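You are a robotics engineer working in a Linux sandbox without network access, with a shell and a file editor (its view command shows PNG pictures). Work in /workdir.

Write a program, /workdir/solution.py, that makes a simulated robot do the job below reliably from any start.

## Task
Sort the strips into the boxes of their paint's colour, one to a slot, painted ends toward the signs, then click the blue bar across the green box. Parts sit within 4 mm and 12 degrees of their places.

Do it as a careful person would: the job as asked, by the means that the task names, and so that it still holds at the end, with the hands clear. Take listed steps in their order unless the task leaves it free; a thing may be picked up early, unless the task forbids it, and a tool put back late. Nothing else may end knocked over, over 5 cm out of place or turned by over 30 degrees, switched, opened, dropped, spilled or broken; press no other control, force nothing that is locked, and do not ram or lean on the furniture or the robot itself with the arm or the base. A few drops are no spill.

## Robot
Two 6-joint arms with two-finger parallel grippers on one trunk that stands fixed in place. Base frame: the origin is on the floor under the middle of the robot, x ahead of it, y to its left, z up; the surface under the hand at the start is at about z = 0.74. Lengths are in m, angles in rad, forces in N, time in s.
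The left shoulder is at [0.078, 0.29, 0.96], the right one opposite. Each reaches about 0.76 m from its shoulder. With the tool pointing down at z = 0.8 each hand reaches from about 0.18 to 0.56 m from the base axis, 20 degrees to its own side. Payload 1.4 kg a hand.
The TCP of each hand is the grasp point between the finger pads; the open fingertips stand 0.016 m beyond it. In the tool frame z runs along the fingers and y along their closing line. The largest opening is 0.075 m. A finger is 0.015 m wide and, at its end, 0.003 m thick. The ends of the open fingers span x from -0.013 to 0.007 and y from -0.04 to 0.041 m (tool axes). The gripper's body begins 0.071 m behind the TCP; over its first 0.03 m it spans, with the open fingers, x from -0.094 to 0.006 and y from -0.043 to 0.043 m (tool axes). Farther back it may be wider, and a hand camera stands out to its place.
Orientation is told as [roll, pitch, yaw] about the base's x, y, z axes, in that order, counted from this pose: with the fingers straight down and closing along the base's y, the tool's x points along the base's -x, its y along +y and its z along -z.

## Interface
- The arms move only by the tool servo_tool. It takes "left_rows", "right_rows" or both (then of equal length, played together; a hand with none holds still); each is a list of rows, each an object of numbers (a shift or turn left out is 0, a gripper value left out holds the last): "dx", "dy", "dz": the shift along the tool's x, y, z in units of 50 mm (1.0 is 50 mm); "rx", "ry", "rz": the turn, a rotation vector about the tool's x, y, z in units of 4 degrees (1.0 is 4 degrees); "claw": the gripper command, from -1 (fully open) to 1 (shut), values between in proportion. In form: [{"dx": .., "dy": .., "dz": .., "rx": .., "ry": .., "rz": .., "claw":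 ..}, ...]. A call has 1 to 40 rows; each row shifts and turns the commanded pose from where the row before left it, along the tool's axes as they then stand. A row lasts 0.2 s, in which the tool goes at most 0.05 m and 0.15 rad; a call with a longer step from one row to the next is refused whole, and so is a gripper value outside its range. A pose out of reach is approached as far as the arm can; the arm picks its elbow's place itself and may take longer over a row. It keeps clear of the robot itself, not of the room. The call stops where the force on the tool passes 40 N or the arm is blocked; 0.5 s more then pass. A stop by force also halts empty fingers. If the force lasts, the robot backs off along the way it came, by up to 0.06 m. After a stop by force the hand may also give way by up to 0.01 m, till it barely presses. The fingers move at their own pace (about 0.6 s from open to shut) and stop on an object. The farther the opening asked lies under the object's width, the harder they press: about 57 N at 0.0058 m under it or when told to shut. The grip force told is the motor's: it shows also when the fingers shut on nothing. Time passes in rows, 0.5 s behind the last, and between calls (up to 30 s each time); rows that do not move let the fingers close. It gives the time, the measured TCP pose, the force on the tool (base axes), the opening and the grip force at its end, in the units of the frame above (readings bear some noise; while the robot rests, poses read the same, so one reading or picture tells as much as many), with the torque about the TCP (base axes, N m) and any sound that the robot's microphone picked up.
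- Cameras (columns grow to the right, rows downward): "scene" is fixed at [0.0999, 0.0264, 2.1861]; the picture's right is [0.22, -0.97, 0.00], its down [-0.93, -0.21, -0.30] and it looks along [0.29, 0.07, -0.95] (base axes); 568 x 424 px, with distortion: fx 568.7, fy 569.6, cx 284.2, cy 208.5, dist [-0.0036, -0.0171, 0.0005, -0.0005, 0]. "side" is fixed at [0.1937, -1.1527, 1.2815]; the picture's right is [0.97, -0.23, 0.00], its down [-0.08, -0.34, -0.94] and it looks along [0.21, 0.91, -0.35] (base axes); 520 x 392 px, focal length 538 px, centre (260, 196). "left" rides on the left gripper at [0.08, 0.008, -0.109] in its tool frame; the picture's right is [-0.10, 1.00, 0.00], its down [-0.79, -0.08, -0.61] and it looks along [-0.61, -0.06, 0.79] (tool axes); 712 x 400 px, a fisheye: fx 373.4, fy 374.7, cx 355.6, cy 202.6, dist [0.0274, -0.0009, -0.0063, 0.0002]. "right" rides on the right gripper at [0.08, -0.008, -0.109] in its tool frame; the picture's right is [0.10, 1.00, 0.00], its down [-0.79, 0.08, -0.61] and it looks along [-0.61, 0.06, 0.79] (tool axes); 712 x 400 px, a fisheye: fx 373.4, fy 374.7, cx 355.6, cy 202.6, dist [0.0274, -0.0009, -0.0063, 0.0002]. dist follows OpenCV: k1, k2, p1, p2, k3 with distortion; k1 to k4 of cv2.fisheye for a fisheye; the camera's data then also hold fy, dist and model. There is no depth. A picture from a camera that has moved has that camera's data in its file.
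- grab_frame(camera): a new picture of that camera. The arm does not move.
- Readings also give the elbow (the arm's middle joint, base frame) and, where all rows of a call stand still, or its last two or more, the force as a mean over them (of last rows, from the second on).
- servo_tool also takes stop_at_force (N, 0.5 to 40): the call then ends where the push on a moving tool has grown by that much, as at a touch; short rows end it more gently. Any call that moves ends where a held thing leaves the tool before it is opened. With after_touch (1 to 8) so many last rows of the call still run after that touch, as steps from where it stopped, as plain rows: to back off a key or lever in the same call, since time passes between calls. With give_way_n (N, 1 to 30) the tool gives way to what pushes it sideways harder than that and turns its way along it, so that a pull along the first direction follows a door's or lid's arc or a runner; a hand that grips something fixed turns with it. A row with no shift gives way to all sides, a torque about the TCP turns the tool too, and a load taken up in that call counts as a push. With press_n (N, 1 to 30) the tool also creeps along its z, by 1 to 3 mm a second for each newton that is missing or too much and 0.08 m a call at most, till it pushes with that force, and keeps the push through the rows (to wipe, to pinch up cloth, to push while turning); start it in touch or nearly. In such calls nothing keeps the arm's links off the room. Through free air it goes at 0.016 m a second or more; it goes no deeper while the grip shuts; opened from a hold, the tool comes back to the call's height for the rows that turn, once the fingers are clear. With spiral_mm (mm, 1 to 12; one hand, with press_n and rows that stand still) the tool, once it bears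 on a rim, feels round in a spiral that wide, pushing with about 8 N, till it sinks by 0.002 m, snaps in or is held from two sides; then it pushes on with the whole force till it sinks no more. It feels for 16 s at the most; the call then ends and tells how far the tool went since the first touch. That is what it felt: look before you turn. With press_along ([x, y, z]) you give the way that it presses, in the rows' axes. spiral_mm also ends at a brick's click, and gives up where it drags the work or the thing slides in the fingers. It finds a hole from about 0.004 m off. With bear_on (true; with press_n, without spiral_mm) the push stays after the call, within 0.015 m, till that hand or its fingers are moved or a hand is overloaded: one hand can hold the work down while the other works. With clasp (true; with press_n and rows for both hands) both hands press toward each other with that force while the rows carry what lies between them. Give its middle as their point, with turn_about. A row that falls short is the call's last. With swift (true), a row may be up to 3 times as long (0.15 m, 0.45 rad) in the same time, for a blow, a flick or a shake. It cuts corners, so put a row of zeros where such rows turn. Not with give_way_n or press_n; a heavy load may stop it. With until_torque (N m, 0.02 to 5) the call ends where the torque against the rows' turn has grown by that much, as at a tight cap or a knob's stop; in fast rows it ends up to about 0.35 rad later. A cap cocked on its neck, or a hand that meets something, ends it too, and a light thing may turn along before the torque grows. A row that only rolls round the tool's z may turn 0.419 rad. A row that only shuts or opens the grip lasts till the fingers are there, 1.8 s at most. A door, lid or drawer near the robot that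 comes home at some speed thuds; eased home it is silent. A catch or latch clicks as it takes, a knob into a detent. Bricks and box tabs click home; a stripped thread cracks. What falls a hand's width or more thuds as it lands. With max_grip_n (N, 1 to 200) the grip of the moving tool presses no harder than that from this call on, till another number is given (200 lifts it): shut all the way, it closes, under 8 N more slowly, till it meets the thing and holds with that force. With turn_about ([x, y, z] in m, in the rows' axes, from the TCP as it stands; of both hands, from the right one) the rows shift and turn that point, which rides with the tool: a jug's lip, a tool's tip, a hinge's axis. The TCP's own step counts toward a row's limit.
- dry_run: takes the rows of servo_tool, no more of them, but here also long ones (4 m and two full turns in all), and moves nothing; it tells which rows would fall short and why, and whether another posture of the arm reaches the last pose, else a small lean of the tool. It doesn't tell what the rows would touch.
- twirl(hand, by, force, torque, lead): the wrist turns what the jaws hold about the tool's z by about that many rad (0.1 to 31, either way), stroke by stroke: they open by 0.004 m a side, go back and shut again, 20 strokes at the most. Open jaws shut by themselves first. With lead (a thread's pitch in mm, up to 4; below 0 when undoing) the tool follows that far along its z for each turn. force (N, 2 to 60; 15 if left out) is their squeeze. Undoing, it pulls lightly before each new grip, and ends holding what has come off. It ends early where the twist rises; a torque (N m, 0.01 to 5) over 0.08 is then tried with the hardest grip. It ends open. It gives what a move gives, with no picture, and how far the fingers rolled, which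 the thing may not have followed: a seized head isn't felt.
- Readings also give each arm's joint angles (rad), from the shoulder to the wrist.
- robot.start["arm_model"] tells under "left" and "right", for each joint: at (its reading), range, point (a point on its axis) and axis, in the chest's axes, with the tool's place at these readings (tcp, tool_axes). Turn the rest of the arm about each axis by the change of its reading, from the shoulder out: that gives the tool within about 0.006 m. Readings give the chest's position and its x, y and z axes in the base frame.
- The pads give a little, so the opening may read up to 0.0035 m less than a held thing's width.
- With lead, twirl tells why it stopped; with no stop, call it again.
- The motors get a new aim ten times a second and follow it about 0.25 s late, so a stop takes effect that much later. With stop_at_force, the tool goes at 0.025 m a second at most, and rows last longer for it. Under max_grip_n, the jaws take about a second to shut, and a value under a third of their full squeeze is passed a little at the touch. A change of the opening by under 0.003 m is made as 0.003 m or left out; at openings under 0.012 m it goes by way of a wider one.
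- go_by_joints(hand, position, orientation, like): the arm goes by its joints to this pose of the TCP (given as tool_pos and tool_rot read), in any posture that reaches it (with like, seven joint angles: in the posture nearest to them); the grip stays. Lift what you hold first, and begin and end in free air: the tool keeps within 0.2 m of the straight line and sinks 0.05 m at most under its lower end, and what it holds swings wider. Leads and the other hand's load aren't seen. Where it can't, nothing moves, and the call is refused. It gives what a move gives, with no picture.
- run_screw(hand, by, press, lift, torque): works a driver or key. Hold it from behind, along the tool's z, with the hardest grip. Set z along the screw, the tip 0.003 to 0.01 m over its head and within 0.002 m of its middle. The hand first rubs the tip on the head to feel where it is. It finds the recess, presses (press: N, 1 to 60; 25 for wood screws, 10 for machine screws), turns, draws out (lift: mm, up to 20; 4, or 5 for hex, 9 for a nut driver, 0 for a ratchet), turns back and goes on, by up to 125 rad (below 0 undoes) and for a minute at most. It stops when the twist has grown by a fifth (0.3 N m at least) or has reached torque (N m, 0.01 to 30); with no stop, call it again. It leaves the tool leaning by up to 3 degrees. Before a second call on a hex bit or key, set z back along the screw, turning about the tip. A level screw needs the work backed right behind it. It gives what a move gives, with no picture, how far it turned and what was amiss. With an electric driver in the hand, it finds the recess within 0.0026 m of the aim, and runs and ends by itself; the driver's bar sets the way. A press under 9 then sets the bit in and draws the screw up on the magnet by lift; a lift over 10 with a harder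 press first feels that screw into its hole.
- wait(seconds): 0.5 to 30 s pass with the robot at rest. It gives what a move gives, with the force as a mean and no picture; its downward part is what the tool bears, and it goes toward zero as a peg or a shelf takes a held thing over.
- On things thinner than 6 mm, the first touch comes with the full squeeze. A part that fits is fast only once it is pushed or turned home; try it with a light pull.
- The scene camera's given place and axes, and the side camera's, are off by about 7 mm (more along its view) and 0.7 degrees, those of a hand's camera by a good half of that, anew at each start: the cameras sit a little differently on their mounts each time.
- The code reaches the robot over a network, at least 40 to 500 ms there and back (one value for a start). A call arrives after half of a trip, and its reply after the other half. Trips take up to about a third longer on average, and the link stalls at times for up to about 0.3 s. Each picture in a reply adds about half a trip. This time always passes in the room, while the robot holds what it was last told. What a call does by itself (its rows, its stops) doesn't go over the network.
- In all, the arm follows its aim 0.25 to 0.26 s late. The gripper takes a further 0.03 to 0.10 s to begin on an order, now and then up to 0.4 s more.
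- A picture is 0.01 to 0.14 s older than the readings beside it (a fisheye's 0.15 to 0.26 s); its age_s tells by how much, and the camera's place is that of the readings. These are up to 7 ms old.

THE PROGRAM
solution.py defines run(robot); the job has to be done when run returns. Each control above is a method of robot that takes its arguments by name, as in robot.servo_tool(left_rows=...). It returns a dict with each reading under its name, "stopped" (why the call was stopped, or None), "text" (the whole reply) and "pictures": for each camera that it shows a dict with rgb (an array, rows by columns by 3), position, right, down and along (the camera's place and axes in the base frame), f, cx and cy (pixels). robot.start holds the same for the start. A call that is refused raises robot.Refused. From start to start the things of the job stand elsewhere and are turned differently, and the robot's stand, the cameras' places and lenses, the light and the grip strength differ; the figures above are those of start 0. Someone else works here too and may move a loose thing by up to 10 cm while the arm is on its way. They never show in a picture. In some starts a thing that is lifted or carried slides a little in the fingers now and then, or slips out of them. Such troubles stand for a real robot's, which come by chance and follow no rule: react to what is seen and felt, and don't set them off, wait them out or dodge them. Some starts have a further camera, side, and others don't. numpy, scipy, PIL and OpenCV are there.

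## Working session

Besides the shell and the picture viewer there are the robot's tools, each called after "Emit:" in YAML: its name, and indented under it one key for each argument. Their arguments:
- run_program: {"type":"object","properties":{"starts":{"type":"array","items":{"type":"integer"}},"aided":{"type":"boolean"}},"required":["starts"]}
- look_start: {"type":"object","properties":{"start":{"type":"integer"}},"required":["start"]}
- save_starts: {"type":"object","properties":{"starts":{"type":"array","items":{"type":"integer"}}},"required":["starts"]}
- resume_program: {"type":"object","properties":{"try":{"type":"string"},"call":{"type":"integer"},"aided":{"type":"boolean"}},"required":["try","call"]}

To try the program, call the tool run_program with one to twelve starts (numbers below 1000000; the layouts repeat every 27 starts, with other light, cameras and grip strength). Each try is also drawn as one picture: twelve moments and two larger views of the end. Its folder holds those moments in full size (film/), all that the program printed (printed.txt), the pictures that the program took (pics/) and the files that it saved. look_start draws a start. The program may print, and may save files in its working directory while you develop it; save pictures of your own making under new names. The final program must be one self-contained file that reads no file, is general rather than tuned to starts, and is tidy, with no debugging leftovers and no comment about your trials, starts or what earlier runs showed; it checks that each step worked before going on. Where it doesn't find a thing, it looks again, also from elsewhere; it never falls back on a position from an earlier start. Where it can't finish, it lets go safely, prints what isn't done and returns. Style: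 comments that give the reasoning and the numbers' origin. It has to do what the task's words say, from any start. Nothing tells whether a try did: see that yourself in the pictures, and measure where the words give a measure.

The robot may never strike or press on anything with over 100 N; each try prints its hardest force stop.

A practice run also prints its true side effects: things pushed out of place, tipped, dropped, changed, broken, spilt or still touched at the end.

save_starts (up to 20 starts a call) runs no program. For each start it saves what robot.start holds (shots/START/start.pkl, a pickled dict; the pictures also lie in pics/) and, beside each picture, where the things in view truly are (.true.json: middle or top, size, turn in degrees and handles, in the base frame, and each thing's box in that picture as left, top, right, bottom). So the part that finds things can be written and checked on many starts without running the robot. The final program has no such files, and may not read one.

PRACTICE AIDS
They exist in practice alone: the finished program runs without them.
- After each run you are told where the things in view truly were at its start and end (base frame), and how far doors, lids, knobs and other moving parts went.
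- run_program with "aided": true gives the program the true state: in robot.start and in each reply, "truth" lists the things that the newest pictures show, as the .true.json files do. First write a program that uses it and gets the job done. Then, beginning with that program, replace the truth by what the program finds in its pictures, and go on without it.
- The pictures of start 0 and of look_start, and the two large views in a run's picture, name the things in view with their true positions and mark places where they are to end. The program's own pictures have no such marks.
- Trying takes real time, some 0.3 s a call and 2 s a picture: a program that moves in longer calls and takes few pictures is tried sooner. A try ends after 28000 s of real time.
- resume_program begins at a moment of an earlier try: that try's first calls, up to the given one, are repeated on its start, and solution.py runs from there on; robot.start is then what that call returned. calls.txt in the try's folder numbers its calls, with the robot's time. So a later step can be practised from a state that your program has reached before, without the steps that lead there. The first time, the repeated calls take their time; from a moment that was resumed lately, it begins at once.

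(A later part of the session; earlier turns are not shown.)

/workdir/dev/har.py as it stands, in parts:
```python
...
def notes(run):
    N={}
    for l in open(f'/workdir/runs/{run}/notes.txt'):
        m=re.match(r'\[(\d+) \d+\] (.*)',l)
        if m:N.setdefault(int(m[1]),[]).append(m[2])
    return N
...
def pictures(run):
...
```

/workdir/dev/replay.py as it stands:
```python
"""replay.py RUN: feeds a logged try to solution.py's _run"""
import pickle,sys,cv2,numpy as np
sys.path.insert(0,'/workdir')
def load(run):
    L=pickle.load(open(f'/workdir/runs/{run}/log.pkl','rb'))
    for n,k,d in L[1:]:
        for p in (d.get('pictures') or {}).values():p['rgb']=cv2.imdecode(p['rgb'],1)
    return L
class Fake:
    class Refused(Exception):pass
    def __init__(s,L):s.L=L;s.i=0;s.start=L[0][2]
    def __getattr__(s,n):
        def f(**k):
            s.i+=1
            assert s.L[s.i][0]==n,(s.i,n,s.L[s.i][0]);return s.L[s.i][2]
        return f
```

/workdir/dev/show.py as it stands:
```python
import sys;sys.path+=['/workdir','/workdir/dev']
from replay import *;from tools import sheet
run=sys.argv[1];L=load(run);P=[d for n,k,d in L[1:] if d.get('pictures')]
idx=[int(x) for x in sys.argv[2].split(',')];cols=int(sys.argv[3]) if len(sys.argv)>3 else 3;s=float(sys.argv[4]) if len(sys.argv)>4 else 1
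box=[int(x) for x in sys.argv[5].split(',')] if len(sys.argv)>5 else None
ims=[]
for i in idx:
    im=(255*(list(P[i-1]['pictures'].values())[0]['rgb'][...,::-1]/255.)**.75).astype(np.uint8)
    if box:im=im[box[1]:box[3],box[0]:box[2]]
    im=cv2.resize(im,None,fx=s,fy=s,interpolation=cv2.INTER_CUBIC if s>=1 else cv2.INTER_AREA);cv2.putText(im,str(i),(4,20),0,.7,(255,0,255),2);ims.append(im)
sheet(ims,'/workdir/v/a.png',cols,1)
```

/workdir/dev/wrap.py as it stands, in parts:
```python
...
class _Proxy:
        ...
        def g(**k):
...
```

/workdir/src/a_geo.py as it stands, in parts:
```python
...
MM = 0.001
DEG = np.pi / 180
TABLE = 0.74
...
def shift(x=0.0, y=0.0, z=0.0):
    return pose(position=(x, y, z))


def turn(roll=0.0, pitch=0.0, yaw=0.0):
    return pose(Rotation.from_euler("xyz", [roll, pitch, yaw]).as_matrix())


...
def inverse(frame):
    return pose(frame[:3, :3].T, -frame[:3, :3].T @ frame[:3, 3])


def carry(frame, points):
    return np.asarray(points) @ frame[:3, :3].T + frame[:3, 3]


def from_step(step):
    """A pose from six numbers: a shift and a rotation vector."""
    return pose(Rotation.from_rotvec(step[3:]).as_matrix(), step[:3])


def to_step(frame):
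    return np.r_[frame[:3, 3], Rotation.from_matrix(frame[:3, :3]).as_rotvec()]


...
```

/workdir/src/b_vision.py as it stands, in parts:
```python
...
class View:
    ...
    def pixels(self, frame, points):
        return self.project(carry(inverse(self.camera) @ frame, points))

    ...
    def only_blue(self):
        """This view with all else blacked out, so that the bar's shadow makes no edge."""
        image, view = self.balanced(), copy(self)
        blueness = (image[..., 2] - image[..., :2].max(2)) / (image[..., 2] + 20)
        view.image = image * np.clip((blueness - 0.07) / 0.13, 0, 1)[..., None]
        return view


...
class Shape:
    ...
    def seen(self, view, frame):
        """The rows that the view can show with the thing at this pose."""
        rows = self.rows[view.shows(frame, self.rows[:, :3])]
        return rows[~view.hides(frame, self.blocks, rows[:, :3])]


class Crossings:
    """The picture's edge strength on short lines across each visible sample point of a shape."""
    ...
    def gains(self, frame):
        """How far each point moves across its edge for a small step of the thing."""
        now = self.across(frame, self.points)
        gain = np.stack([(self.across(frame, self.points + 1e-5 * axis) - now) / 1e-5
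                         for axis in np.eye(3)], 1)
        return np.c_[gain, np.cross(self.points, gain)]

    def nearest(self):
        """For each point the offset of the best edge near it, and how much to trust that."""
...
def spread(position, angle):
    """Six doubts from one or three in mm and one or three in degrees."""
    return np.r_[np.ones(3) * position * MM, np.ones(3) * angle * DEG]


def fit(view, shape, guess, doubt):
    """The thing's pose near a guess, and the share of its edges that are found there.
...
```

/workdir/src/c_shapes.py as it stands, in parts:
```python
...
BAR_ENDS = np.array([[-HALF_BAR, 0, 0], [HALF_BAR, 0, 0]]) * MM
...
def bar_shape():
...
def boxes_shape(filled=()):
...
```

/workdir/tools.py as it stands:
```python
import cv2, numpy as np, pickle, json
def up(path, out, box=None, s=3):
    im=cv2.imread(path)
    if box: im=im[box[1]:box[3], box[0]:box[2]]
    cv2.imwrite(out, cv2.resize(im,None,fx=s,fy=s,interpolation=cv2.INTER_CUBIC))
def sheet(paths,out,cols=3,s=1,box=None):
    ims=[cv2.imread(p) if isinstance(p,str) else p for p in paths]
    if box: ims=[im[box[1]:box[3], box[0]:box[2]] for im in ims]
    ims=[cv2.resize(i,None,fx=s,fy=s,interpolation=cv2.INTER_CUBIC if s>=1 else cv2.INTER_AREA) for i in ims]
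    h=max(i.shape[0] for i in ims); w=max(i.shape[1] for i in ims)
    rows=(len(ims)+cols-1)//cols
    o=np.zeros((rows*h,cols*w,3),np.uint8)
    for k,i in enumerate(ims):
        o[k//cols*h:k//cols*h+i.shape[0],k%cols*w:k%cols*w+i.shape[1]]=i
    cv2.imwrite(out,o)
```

Emit:
run_program:
  starts: [3,1,19]

```text
start 3: the program ran to its end; ended at 91 s after 42 calls; force stops 0; side effects: none; picture: runs/013_start3/film.png
truly, at the start (base frame, m): yellow-tipped strip middle [0.533, 0.373, 0.766], turned -103.0 degrees; green-tipped strip middle [0.528, 0.351, 0.766], turned -103.0 degrees; green-tipped strip middle [0.523, 0.33, 0.766], turned 77.0 degrees; yellow-tipped strip middle [0.518, 0.308, 0.766], turned -103.0 degrees; green-tipped strip middle [0.513, 0.287, 0.766], turned -103.0 degrees; yellow-tipped strip middle [0.508, 0.265, 0.766], turned 77.0 degrees; yellow-tipped strip middle [0.503, 0.244, 0.766], turned -103.0 degrees; green-tipped strip middle [0.498, 0.223, 0.766], turned -103.0 degrees; green-tipped strip middle [0.491, -0.346, 0.766], turned -101.0 degrees; red-tipped strip middle [0.487, -0.368, 0.766], turned 79.0 degrees; green-tipped strip middle [0.483, -0.389, 0.766], turned -101.0 degrees; green-tipped strip middle [0.479, -0.411, 0.766], turned -101.0 degrees; red-tipped strip middle [0.474, -0.432, 0.766], turned -101.0 degrees; red-tipped strip middle [0.47, -0.454, 0.766], turned -101.0 degrees; green-tipped strip middle [0.466, -0.476, 0.766], turned 79.0 degrees; red-tipped strip middle [0.462, -0.497, 0.766], turned -101.0 degrees
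truly, at the end (base frame, m): yellow-tipped strip middle [0.533, 0.373, 0.766], turned -103.0 degrees; green-tipped strip middle [0.528, 0.351, 0.766], turned -103.0 degrees; green-tipped strip middle [0.523, 0.33, 0.766], turned 77.0 degrees; yellow-tipped strip middle [0.518, 0.308, 0.766], turned -103.0 degrees; green-tipped strip middle [0.513, 0.287, 0.766], turned -103.0 degrees; yellow-tipped strip middle [0.508, 0.265, 0.766], turned 77.0 degrees; yellow-tipped strip middle [0.503, 0.244, 0.766], turned -103.0 degrees; green-tipped strip middle [0.498, 0.223, 0.766], turned -103.0 degrees; green-tipped strip middle [0.491, -0.346, 0.766], turned -101.0 degrees; red-tipped strip middle [0.487, -0.368, 0.766], turned 79.0 degrees; green-tipped strip middle [0.483, -0.389, 0.766], turned -101.0 degrees; green-tipped strip middle [0.479, -0.411, 0.766], turned -101.0 degrees; red-tipped strip middle [0.474, -0.432, 0.766], turned -101.0 degrees; red-tipped strip middle [0.47, -0.454, 0.766], turned -101.0 degrees; green-tipped strip middle [0.466, -0.476, 0.766], turned 79.0 degrees; red-tipped strip middle [0.462, -0.497, 0.766], turned -101.0 degrees
 File "solution.py", line 1295, in take
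    bar, _ = self.table.reach_for(arm, bar, raised(grip, 3 * MM),
             ~~~~~~~~~~~~~~~~~~~~^^^^^^^^^^^^^^^^^^^^^^^^^^^^^^^^
                                  lambda view, guess: self.see_standing(arm, view, guess),
                                  ^^^^^^^^^^^^^^^^^^^^^^^^^^^^^^^^^^^^^^^^^^^^^^^^^^^^^^^^
                                  BAR_OPENING, 20 * MM)
                                  ^^^^^^^^^^^^^^^^^^^^^
  File "solution.py", line 956, in reach_for
    raise Moved("a thing lies out of reach")
<run_path>.Moved: a thing lies out of reach

start 1: the program ran to its end; ended at 310 s after 177 calls; force stops 0; side effects: none; picture: runs/013_start1/film.png
truly, at the start (base frame, m): yellow-tipped strip middle [0.458, 0.58, 0.766], turned -66.0 degrees; green-tipped strip middle [0.467, 0.56, 0.766], turned -66.0 degrees; green-tipped strip middle [0.476, 0.539, 0.766], turned 114.0 degrees; yellow-tipped strip middle [0.485, 0.519, 0.766], turned -66.0 degrees; green-tipped strip middle [0.494, 0.499, 0.766], turned -66.0 degrees; yellow-tipped strip middle [0.503, 0.479, 0.766], turned 114.0 degrees; yellow-tipped strip middle [0.512, 0.459, 0.766], turned -66.0 degrees; green-tipped strip middle [0.521, 0.439, 0.766], turned -66.0 degrees; green-tipped strip middle [0.547, -0.145, 0.766], turned -81.0 degrees; red-tipped strip middle [0.55, -0.167, 0.766], turned 99.0 degrees; green-tipped strip middle [0.554, -0.188, 0.766], turned -81.0 degrees; green-tipped strip middle [0.557, -0.21, 0.766], turned -81.0 degrees; red-tipped strip middle [0.561, -0.232, 0.766], turned -81.0 degrees; red-tipped strip middle [0.565, -0.253, 0.766], turned -81.0 degrees; green-tipped strip middle [0.568, -0.275, 0.766], turned 99.0 degrees; red-tipped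 strip middle [0.572, -0.297, 0.766], turned -81.0 degrees
truly, at the end (base frame, m): yellow-tipped strip middle [0.458, 0.58, 0.766], turned -66.0 degrees; green-tipped strip middle [0.467, 0.56, 0.766], turned -66.0 degrees; green-tipped strip middle [0.476, 0.539, 0.766], turned 114.0 degrees; yellow-tipped strip middle [0.485, 0.519, 0.766], turned -66.0 degrees; green-tipped strip middle [0.494, 0.499, 0.766], turned -66.0 degrees; yellow-tipped strip middle [0.503, 0.479, 0.766], turned 114.0 degrees; yellow-tipped strip middle [0.512, 0.459, 0.766], turned -66.0 degrees; green-tipped strip middle [0.521, 0.439, 0.766], turned -66.0 degrees; green-tipped strip middle [0.547, -0.145, 0.766], turned -81.0 degrees; red-tipped strip middle [0.55, -0.167, 0.766], turned 99.0 degrees; green-tipped strip middle [0.554, -0.188, 0.766], turned -81.0 degrees; green-tipped strip middle [0.557, -0.21, 0.766], turned -81.0 degrees; red-tipped strip middle [0.561, -0.232, 0.766], turned -81.0 degrees; red-tipped strip middle [0.565, -0.253, 0.766], turned -81.0 degrees; green-tipped strip middle [0.568, -0.275, 0.766], turned 99.0 degrees; red-tipped strip middle [0.572, -0.297, 0.766], turned -81.0 degrees

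start 19: the program ran to its end; ended at 112 s after 46 calls; force stops 0; side effects: none; picture: runs/013_start19/film.png
truly, at the start (base frame, m): yellow-tipped strip middle [0.549, 0.382, 0.766], turned -126.0 degrees; green-tipped strip middle [0.536, 0.364, 0.766], turned -126.0 degrees; green-tipped strip middle [0.523, 0.347, 0.766], turned 54.0 degrees; yellow-tipped strip middle [0.509, 0.329, 0.766], turned -126.0 degrees; green-tipped strip middle [0.496, 0.311, 0.766], turned -126.0 degrees; yellow-tipped strip middle [0.483, 0.293, 0.766], turned 54.0 degrees; yellow-tipped strip middle [0.47, 0.276, 0.766], turned -126.0 degrees; green-tipped strip middle [0.457, 0.258, 0.766], turned -126.0 degrees; green-tipped strip middle [0.52, -0.345, 0.766], turned -86.0 degrees; red-tipped strip middle [0.521, -0.367, 0.766], turned 94.0 degrees; green-tipped strip middle [0.523, -0.389, 0.766], turned -86.0 degrees; green-tipped strip middle [0.524, -0.411, 0.766], turned -86.0 degrees; red-tipped strip middle [0.526, -0.433, 0.766], turned -86.0 degrees; red-tipped strip middle [0.527, -0.455, 0.766], turned -86.0 degrees; green-tipped strip middle [0.529, -0.477, 0.766], turned 94.0 degrees; red-tipped strip middle [0.53, -0.499, 0.766], turned -86.0 degrees
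truly, at the end (base frame, m): yellow-tipped strip middle [0.549, 0.382, 0.766], turned -126.0 degrees; green-tipped strip middle [0.536, 0.364, 0.766], turned -126.0 degrees; green-tipped strip middle [0.523, 0.347, 0.766], turned 54.0 degrees; yellow-tipped strip middle [0.509, 0.329, 0.766], turned -126.0 degrees; green-tipped strip middle [0.496, 0.311, 0.766], turned -126.0 degrees; yellow-tipped strip middle [0.483, 0.293, 0.766], turned 54.0 degrees; yellow-tipped strip middle [0.47, 0.276, 0.766], turned -126.0 degrees; green-tipped strip middle [0.457, 0.258, 0.766], turned -126.0 degrees; green-tipped strip middle [0.52, -0.345, 0.766], turned -86.0 degrees; red-tipped strip middle [0.521, -0.367, 0.766], turned 94.0 degrees; green-tipped strip middle [0.523, -0.389, 0.766], turned -86.0 degrees; green-tipped strip middle [0.524, -0.411, 0.766], turned -86.0 degrees; red-tipped strip middle [0.526, -0.433, 0.766], turned -86.0 degrees; red-tipped strip middle [0.527, -0.455, 0.766], turned -86.0 degrees; green-tipped strip middle [0.529, -0.477, 0.766], turned 94.0 degrees; red-tipped strip middle [0.53, -0.499, 0.766], turned -86.0 degrees
"solution.py", line 1295, in take
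    bar, _ = self.table.reach_for(arm, bar, raised(grip, 3 * MM),
             ~~~~~~~~~~~~~~~~~~~~^^^^^^^^^^^^^^^^^^^^^^^^^^^^^^^^
                                  lambda view, guess: self.see_standing(arm, view, guess),
                                  ^^^^^^^^^^^^^^^^^^^^^^^^^^^^^^^^^^^^^^^^^^^^^^^^^^^^^^^^
                                  BAR_OPENING, 20 * MM)
                                  ^^^^^^^^^^^^^^^^^^^^^
  File "solution.py", line 967, in reach_for
    raise Trouble("the fingers do not line up")
<run_path>.Trouble: the fingers do not line up
```

```bash
cd /workdir; cat > dev/n.sh <<'E'
#!/bin/bash
# n.sh RUN from-pattern [exclude]
sed -n "/$2/,\$p" /workdir/runs/$1/notes.txt | grep -v '^  ' | grep -Ev "${3:-^$}" | tr -s ' ' | sed 's/np.float64//g; s/\[ /[/g' | cut -c1-170
E
chmod +x dev/n.sh; for s in 3 1 19; do echo "=== $s"; dev/n.sh 013_start$s spot '\] (boxes|flat)'; done
```

```text
=== 3
[17 76] spot [692. 189. 740.] 86.0 0.33
[18 82] spot [693. 214. 740.] 84.0 0.47
[18 82] bar 0.93 [6.15 7.44 4.08 -27.02 5.87 68.05] [686.24 220.89 760.28]
[18 82] plan (-26.0, ('left', 30, 20, 24, 0, 40, (0.09)))
[19 89] bar 0.98 [-0.88 5.06 -5.5 -22.24 -14.74 -8.76] [691.47 221.55 754.92]
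[19 89] at 20.0 [1.14 6.15 6.22 1.37 6.17 5.58]
[20 90] bar 0.96 [-0.32 0.69 -1.36 -11.09 -6.14 1.2 ] [692.19 221.8 753.55]
[20 90] at 20.0 [0.69 2.06 2.1 0.77 1.47 1.87]
[20 90] Traceback (most recent call last):
<run_path>.Moved: a thing lies out of reach

=== 1
[17 86] spot [785. 342. 740.] 38.0 0.6
[18 92] spot [786. 385. 740.] 40.0 0.16
[18 92] bar 0.99 [-2.11 2.32 4.1 -6.54 7.5 4.64] [782.89 385.42 760.3 ]
[18 92] plan (-44.0, ('left', 60, 30, -38, 0, 13, (0.04)))
[19 98] bar 0.79 [-0.32 -5.88 -0.61 -0.5 -2.58 -13.14] [786.45 380.72 759.73]
[19 98] at 20.0 [2.32 7.99 0.38 2.26 8.56 0.48]
[20 101] bar 0.95 [1.3 -0.08 -2.16 3.91 -9.94 12.76] [787.51 381.47 757.56]
[20 101] at 20.0 [0.06 4.32 3.94 0.22 4.46 3.65]
[21 103] bar 0.94 [-0.94 0.11 0.27 -2.73 -1.56 0.02] [786.72 380.95 757.82]
[21 103] at 20.0 [1.04 0.8 0.55 1.1 0.73 0.43]
[22 106] at 0 [1.99 1.58 0.96 1.85 1.55 1.2 ]
[23 108] at 0 [0.05 0.78 0.11 0.03 0.91 0.07]
[23 110] press -0.95 [733.85 345.96 770.35] [-7.9 -0.1 1.6]
[23 111] press -1.62 [735.11 345.9 769.83] [-2.7 -0.7 1.4]
[23 112] press -0.58 [735.63 345.19 767.63] [-6.5 0.5 1.5]
[23 114] press -1.47 [735.93 344.67 767.33] [-7.2 -0.6 1.3]
[23 115] press -1.94 [737.42 343.69 766.63] [-6.9 -0.6 1.3]
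[23 116] press -1.93 [737.12 343.55 765.44] [1. 2.1 7.2]
[24 120] shut 26.4 58.6
[25 129] bar 0.78 [8.15 -3.8 -5.63 -13.84 -8.36 34.34] [632.47 382.93 826.47]
[25 129] place plan left 40 22 0 0.17
[25 129] free place [341.96 -120.9 ] -75.0 0.6
[25 140] press -0.28 [334.25 -52.54 771.31] [-1.3 -0.2 1.1]
[25 142] press 0.43 [333.44 -53.29 769.09] [0.7 -0.8 1.1]
[25 143] press -1.1 [335.09 -53.28 769.12] [-0.5 0.5 2.1]
[25 144] press -2.22 [335.39 -53.48 768.74] [-1.4 0.9 1.7]
[25 146] press -2.54 [333.47 -53.37 767.57] [0.3 2.8 4.5]
[25 147] press -4.1 [333.94 -54.54 767.62] [4.6 -2.2 5.4]
[25 148] press -5.01 [333.61 -54.48 767.03] [1.1 0. 5.7]
[25 150] press -6.14 [333.3 -54.45 766.67] [1.5 1.4 8.8]
[25 151] press -7.38 [332.46 -54.73 766.4 ] [3.5 1.3 10.7]
[25 152] stands [3.15 -3.08 0.69 -19.62 -22.63 -0.91] [3.8 -0.8 2.4]
[26 162] bar 1.0 [-7.4 2.99 3.71 0.61 -22.34 -13.76] [340.78 -116.81 759.91]
[26 162] at 20.0 [7.18 3.79 3.29 7.48 3.19 4.05]
[27 164] bar 0.99 [3.46 0.13 -0.29 -3.44 9.64 0.76] [341.75 -120.14 759.69]
[27 164] at 20.0 [4.15 0.69 0.78 4.26 0.64 0.52]
[28 166] bar 0.96 [0.06 -0.2 -1.02 11.22 -3.19 0.49] [341.57 -120.26 758.67]
[28 166] at 0 [2.38 0.23 2.21 2.3 0.24 2.39]
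[29 168] bar 0.96 [0.87 0.16 0.27 -15.86 -2.64 -0.4 ] [341.94 -121.07 758.96]
[29 168] at 0 [1.37 1.26 1.84 1.35 1.56 1.9 ]
[30 170] bar 0.98 [-0.29 -0.02 -0.34 8.36 0.24 0.84] [341.84 -120.8 758.61]
[30 170] at 0 [2.38 0.9 2.51 2.34 0.9 2.6 ]
[31 173] bar 0.97 [0.11 -0.16 -0.13 -9.03 0.61 -0.98] [341.71 -120.95 758.48]
[31 173] at 0 [0.69 0.14 0.95 0.71 0.3 0.9 ]
[31 176] shut 21.5 28.5
[32 185] bar 0.85 [2.08 -0.21 -2.15 -22.91 -14.55 3.72] [561.75 148.01 811.25]
[32 185] off [2.19 -0.32 24.89 1.92 0.96 35.38] [0. -0.4 0.3]
[33 188] bar 0.86 [0.6 0.21 0.28 -0.2 6.66 -0.84] [561.67 152.73 805.69]
[33 188] off [-2.61 0.34 21.28 -2.72 0.17 28.08] [-0.4 0.6 -2.1]
[34 192] bar 0.83 [-1.22 -0.03 0.1 -2.75 -0.82 0.29] [561.39 149.4 787.28]
[34 192] off [0.91 0.42 5.84 0.91 -0.38 7.01] [-5.1 1.4 -0.7]
[34 194] press 0.88 [561.5 192.49 800.05] [-5.8 1.6 0.1]
[34 195] press 1.34 [561.19 192.45 798.09] [4. -1.1 1. ]
[34 197] press 0.27 [560.98 192.79 797.66] [2.1 -0.6 -0.4]
[34 198] press -0.98 [561.25 192.74 797.41] [-6. 0.9 -0.2]
[34 199] press -1.5 [560.82 192.03 796.43] [-6. 1.4 -0.6]
[34 201] press -2.32 [560.42 192.1 795.75] [-0.4 0.5 3.5]
[34 202] press -3.21 [560.34 192.12 795.14] [-3.2 1.5 5.7]
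[34 203] press -2.8 [560.48 192.09 793.23] [-0.2 1. 7.5]
[35 203] bar 0.82 [0.99 0.01 0.03 5.29 1.87 -0.98] [561.26 147.88 778.29]
[35 203] off [2.7 0.23 -1.69 2.68 -0.11 0.79] [-0.2 1. 7.5]
[35 205] press -1.2 [560.29 191.93 792.93] [1.2 0.4 8.6]
[35 207] press -2.65 [560.37 191.92 792.88] [0.5 0.1 9.7]
[35 208] press -3.5 [560.18 191.9 792.23] [-0.1 1.5 10.3]
[35 209] press -4.9 [560.02 191.93 792.13] [2.2 1.2 13.6]
[35 211] SOUND heard snap
[35 211] TEXT ['heard: snap']
[35 211] press -5.0 [559.63 191.99 790.73] [-0.9 0.7 12.5]
[35 212] press -7.44 [560.3 191.83 791.67] [-8.6 2.1 10.2]
[35 213] press -7.41 [559.23 192.01 790.14] [3.3 0.5 17.5]
[35 214] press -8.63 [559.26 192. 789.86] [1.9 -0.1 18.7]
[35 216] press -9.51 [559.05 191.92 789.24] [-0.2 0.6 19.6]
[35 217] press -10.81 [559.02 191.92 789.04] [1.6 -0.1 21.5]
[35 219] press -12.31 [559.03 191.92 789.04] [-1.6 1.3 22.1]
[35 220] press -13.67 [558.92 191.59 788.9 ] [-0.1 0. 22.6]
[35 221] press -14.89 [559.59 191.48 788.62] [-6.1 3.2 24.6]
[35 223] press -16.07 [559.26 191.39 788.3 ] [-6.8 2.6 25.5]
[36 223] bar 0.78 [-0.06 -0.06 -0.02 15.07 4.8 -1.86] [559.88 147.17 773.53]
[36 223] off [2.41 0.07 -2.93 2.39 -0.3 -0.37] [-6.8 2.6 25.5]
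[38 232] bar 0.9 [6.08 1.06 4.46 20.87 -21.52 -0.53] [561.22 143.56 779.65]
[38 232] bar sits 0.9 [5.3 0.01 -4.87 5.26 -0.35 -1.23] 0.7
[40 237] bar 0.84 [0.85 3.8 -7.21 37.27 -31.73 -21.4 ] [565.07 148.04 775.42]
[40 237] bar sits 0.84 [2.68 6.39 -7.5 2.51 0.96 -1.05] 2.17
[42 242] bar 0.97 [-1.47 9.71 -6.79 48.73 -2. -10.34] [570.97 152.24 772.84]
[42 242] bar sits 0.97 [-1.94 10.67 -6.96 -1.95 8.65 -6.03] 2.68
[44 246] bar 0.77 [0.6 0.37 0.79 11. -2.72 -7.26] [561.78 149.49 780.17]
[44 246] bar sits 0.77 [-0.01 1.05 -0.33 -0.02 -0.76 0.19] 0.39
[46 250] bar 0.79 [0.66 -0.66 0.59 -8.34 0.88 -1.97] [561. 148.8 780.84]
[46 250] bar sits 0.79 [0.06 -0.36 0.8 0.06 -0.61 0.37] -0.5
[46 250] click 0 15
[46 262] press 1.6 [561.02 147.24 807.71] [1.7 -0.7 -0.7]
[46 263] press 0.09 [560.9 147.28 806.72] [1.9 -0.4 3.7]
[46 264] press -2.15 [560.94 147.28 806.46] [-2.5 0.1 6.9]
[46 266] press -2.48 [560.63 147.88 804.28] [2.3 -1.8 9.2]
[46 267] press -4.98 [560.72 147.83 804.29] [0.9 0.7 7.8]
[46 268] press -6.18 [560.48 147.91 802.99] [-2.5 -0.2 12. ]
[46 270] press -8.66 [560.47 147.91 802.97] [-0.9 0.3 14.5]
[46 271] press -10.95 [560.56 147.88 802.76] [-4.9 0.7 17.1]
[46 272] press -12.85 [560.56 147.89 802.16] [-0.1 -0.1 22.1]
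[46 274] press -14.85 [560.55 147.88 801.66] [-5.3 1.9 22.5]
[46 275] press -15.39 [559.07 147.68 799.7 ] [-2.4 0.9 26.1]
[46 276] press -18.06 [559.28 147.62 799.87] [-4.1 1.2 27.2]
[46 277] press -17.79 [558.38 148.62 797.1 ] [-3.2 -0.7 29. ]
[46 279] press -17.54 [557.29 148.95 794.35] [-2.5 0.3 30.1]
[48 285] bar 0.9 [5.25 -1.16 -3.4 20.99 -16.67 -7.61] [560.48 143.55 776.9 ]
[48 285] bar sits 0.9 [5.38 0.18 -5.3 5.34 -0.24 -1.51] 1.62
[50 290] bar 0.82 [1.82 4.68 -4.72 38.78 -38.11 -23.46] [565.1 147.19 775.53]
[50 290] bar sits 0.82 [2.77 6.57 -7.86 2.57 0.85 -0.91] 2.06
[52 295] bar 0.99 [-1.33 9.06 -6.79 49.65 -0.07 -7.44] [570.34 151.31 773.07]
[52 295] bar sits 0.99 [-1.97 10.19 -6.72 -1.97 8.65 -6.21] 2.77
[54 300] bar 0.77 [0.42 0.88 0.88 12. -5.04 -10.55] [561.88 148.74 780.46]
[54 300] bar sits 0.77 [-0.16 1.36 -0.39 -0.17 -0.82 0.36] 0.51
[56 304] bar 0.82 [-0.9 -0.49 0.42 3.73 -1.05 -4.55] [561.1 149.46 780.89]
[56 304] bar sits 0.82 [-0.19 0.29 0.38 -0.19 -0.89 0.83] 0.23
=== 19
[17 89] spot [653. 30. 740.] 98.0 0.55
[18 95] spot [672. 22. 740.] 98.0 0.36
[18 95] bar 0.98 [19.48 8.1 3.49 -16.74 0.86 10.98] [661.27 40.16 759.69]
[18 95] plan ((-48.586352186313235), ('left', 88, 39, 10, 0, -2, (0.03)))
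[19 104] bar 0.94 [3.51 0.89 -2.92 0.87 -8.59 -9.72] [662.73 36.83 756.8 ]
[19 104] at 20.0 [1.73 2.91 6.22 1.76 2.74 6.25]
[20 106] bar 0.94 [0.97 -0.52 -0.35 -6.79 -0.1 -0.95] [662.36 35.79 756.44]
[20 106] at 20.0 [0.28 5.38 3.01 0.17 4.81 3.14]
[21 108] bar 0.92 [0.19 0.17 -0.1 -3.09 -1.31 2.03] [662.56 35.63 756.34]
[21 108] at 20.0 [1.15 5.24 2.46 1.05 4.49 2.57]
[22 111] bar 0.94 [0.77 -0.39 -0.57 1.41 0.83 -1.85] [662.28 34.81 755.78]
[22 111] at 20.0 [1.32 5.2 2.16 1.12 4.72 2.41]
[22 111] Traceback (most recent call last):
<run_path>.Trouble: the fingers do not line up
```

```bash
cd /workdir; python dev/show.py 013_start1 35,38,42,44,46,56 2 1; grep -i -n "snap\|click\|heard" runs/013_start1/calls.txt runs/013_start1/printed.txt | head
```

```text
(no output)
```

View /workdir/v/a.png

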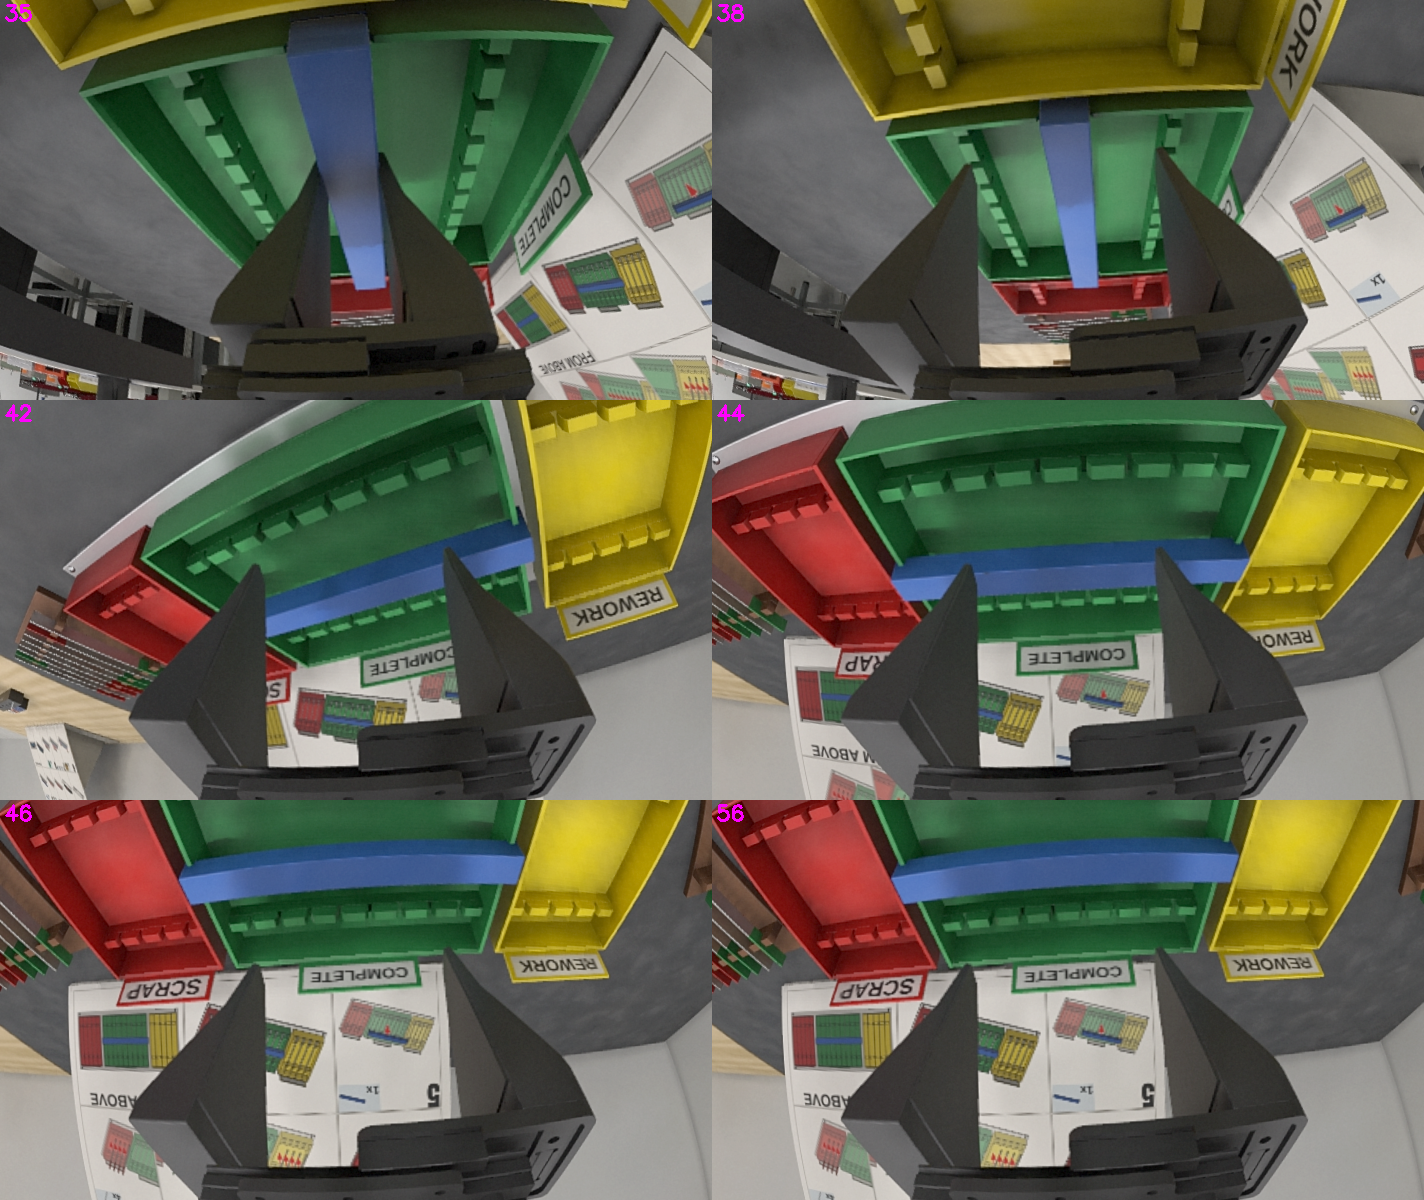

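```bash
cd /workdir/dev; cat > t22.py <<'E'
from har import *
V=[];boxes=shift(.561,.1495,TABLE+.0055)
for k,a,look,N,d in pictures('013_start1'):
    if k in(36,38,40,42,44,46,48,50,52,54,56):
        v=look();b0=v.blind.copy();v.blind|=cv2.dilate(v.only_blue().image.max(2),np.ones((5,5)))>10
        B,sh=fit(v,boxes_shape(),boxes,spread(5,1));v.blind=b0;v.camera=inverse(B)@v.camera;V.append((k,v));print(k,round(sh,2),end='; ')
def shape(p):
    S.HALF_BAR,S.BAR_SIDE,S.BEAM,S.BAR_MIDDLE=p[0],p[1],p[2],p[2]+p[3];return bar_shape()
for mode in('blue','raw'):
  p=np.array([102,11.1,8.4,7.8]);X=shift(z=.0357)@turn(yaw=-np.pi/2)
  W=[(k,v.only_blue() if mode=='blue' else v) for k,v in V]
  for reach in(4,3,2,2):
    A=[];b=[];w=[]
    for k,v in W:
        sh=shape(p);cut=Crossings(v,sh,X,reach);off,tr=cut.nearest();g=cut.gains(X)
        P=cut.points;dz=np.where(P[:,2]<-(p[2]+.01)*MM,1,0)
        dP=[np.c_[P[:,0]/p[0],0*P[:,:2]],np.c_[0*P[:,0],P[:,1]/p[1],0*P[:,0]],np.c_[0*P[:,:2],np.clip(P[:,2]/p[2],-MM,MM)],np.c_[0*P[:,:2],-dz*MM*(-P[:,2]/MM-p[2])/p[3]]]
        A.append(np.c_[g,np.stack([(g[:,:3]*q).sum(1) for q in dP],1)]);b.append(off);w.append(tr)
    A,b,w=np.vstack(A),np.concatenate(b),np.concatenate(w);x=np.zeros(10)
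    for _ in range(5):
        ww=w/(1+((A@x-b)/.6)**2);x=np.linalg.solve(A.T*ww@A+1e-6*np.eye(10),A.T*ww@b)
    X=X@from_step(x[:6]);p=p+x[6:]
  print('\n',mode,p,X[:3,3]*1000,to_step(inverse(turn(yaw=-np.pi/2))@X)[3:]/DEG,np.sqrt((ww*(A@x-b)**2).sum()/ww.sum()))
  sh=shape(p)
  for k,v in W[:6]:
    f,s=fit(v,sh,X,spread(3,1.5));print(k,round(s,2),(carry(inverse(X)@f,BAR_ENDS)-BAR_ENDS).ravel().round(4)*1000)
E
python t22.py
```

```text
36 0.79; 38 0.86; 40 0.83; 42 0.91; 44 0.88; 46 0.87; 48 0.86; 50 0.83; 52 0.9; 54 0.87; 56 0.88; 
 blue [102.166   10.787    7.8004   0.7904] [ 0.0999 -0.1169 36.381 ] [ 1.5209 -0.0031 -0.2206] 0.319380929094248
36 0.82 [ 0.5 -0.1 -0.5  0.5 -0.2  0. ]
38 0.94 [ 2.  -0.2 -1.6  2.   0.1 -0.2]
40 0.88 [-0.4  0.8 -1.2 -0.4 -0.1  0.1]
42 0.95 [-0.7  1.5 -1.1 -0.7  0.7 -0.5]
44 0.96 [-0.1  0.7 -0.5 -0.1 -0.1 -0. ]
46 0.99 [-0.5  0.4 -0.4 -0.5 -0.7  0.9]

 raw [102.3211  10.7974   8.0062  11.8792] [ 0.0603 -0.06   36.3406] [ 1.7662 -0.015  -0.2435] 0.2875862289410518
36 0.93 [-0.3  0.1  0.5 -0.3  0.   0.2]
38 0.88 [ 2.7 -0.5 -2.3  2.7  0.  -0.6]
40 0.91 [-0.1 -0.4  0.3 -0.1 -0.2  0.2]
42 0.98 [-0.2  0.6 -0.5 -0.2  0.8 -0.6]
44 0.94 [-0.1 -0.1  0.2 -0.1 -0.4  0.3]
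46 0.94 [-0.6 -0.7  0.9 -0.6 -0.4  0.6]
```

```bash
cd /workdir/dev; cat > t23.py <<'E'
from har import *
S.HALF_BAR,S.BAR_SIDE,S.BEAM=102.2,10.8,7.9
crops=[]
for run,ks,boxes,bar in(('011_start10',(18,19,20,22),(.561,0),(.700,-.017,90)),('013_start19',(18,19,20,21),(.51,-.05),(.662,.036,100)),('013_start1',(26,27),(.561,.15),(.342,-.12,-75))):
  for k,a,look,N,d in pictures(run):
    if k in ks:
        v=look();b0=v.blind.copy();v.blind|=cv2.dilate(v.only_blue().image.max(2),np.ones((5,5)))>10
        B,sh=fit(v,boxes_shape(),shift(*boxes,TABLE+.0055),spread(5,1));v.blind=b0
        o=[]
        for leg in(8,10,12):
            S.BAR_MIDDLE=7.9+leg
            f,s=fit(v.only_blue(),bar_shape(),shift(*bar[:2],TABLE+.018)@turn(yaw=bar[2]*DEG),spread([6,6,3],[1,1,3]));o+=[round(s,2),round((inverse(B)@f)[2,3]*1000+5.5,1)]
        print(run,k,round(sh,2),*o)
        if k in(19,27):
            S.BAR_MIDDLE=7.9+10;px=v.pixels(f,bar_shape().seen(v,f)[:,:3]);c=v.pixels(f,np.array([[-.1,0,0],[.1,0,0]]));c=c[np.argmin(c[:,1])].astype(int)
            x0,y0=c[0]-60,max(0,c[1]-45);im=cv2.resize((255*(v.rgb[y0:y0+90,x0:x0+120,::-1]/255)**.6).astype(np.uint8),None,fx=4,fy=4,interpolation=cv2.INTER_CUBIC)
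            for p in px:cv2.circle(im,tuple(((p-[x0,y0]+.5)*4).astype(int).tolist()),1,(0,0,255),-1)
            crops.append(im)
from tools import sheet;sheet(crops,'../v/a.png',3)
E
python t23.py
```

```text
011_start10 18 0.49 0.92 20.5 0.86 21.0 0.84 21.1
011_start10 19 0.48 0.91 21.4 0.83 22.2 0.82 22.3
011_start10 20 0.55 0.93 20.9 0.84 21.6 0.83 21.6
011_start10 22 0.6 0.84 16.0 0.79 16.7 0.77 16.8
013_start19 18 0.82 0.93 26.1 0.93 25.9 0.93 26.0
013_start19 19 0.79 0.95 18.6 0.84 19.8 0.85 19.4
013_start19 20 0.79 0.98 18.4 0.85 19.2 0.85 19.1
013_start19 21 0.8 0.95 18.1 0.86 18.9 0.84 18.9
013_start1 26 0.87 1.0 20.1 1.0 20.1 1.0 20.1
013_start1 27 0.88 0.92 19.9 0.91 19.9 0.93 19.9
```

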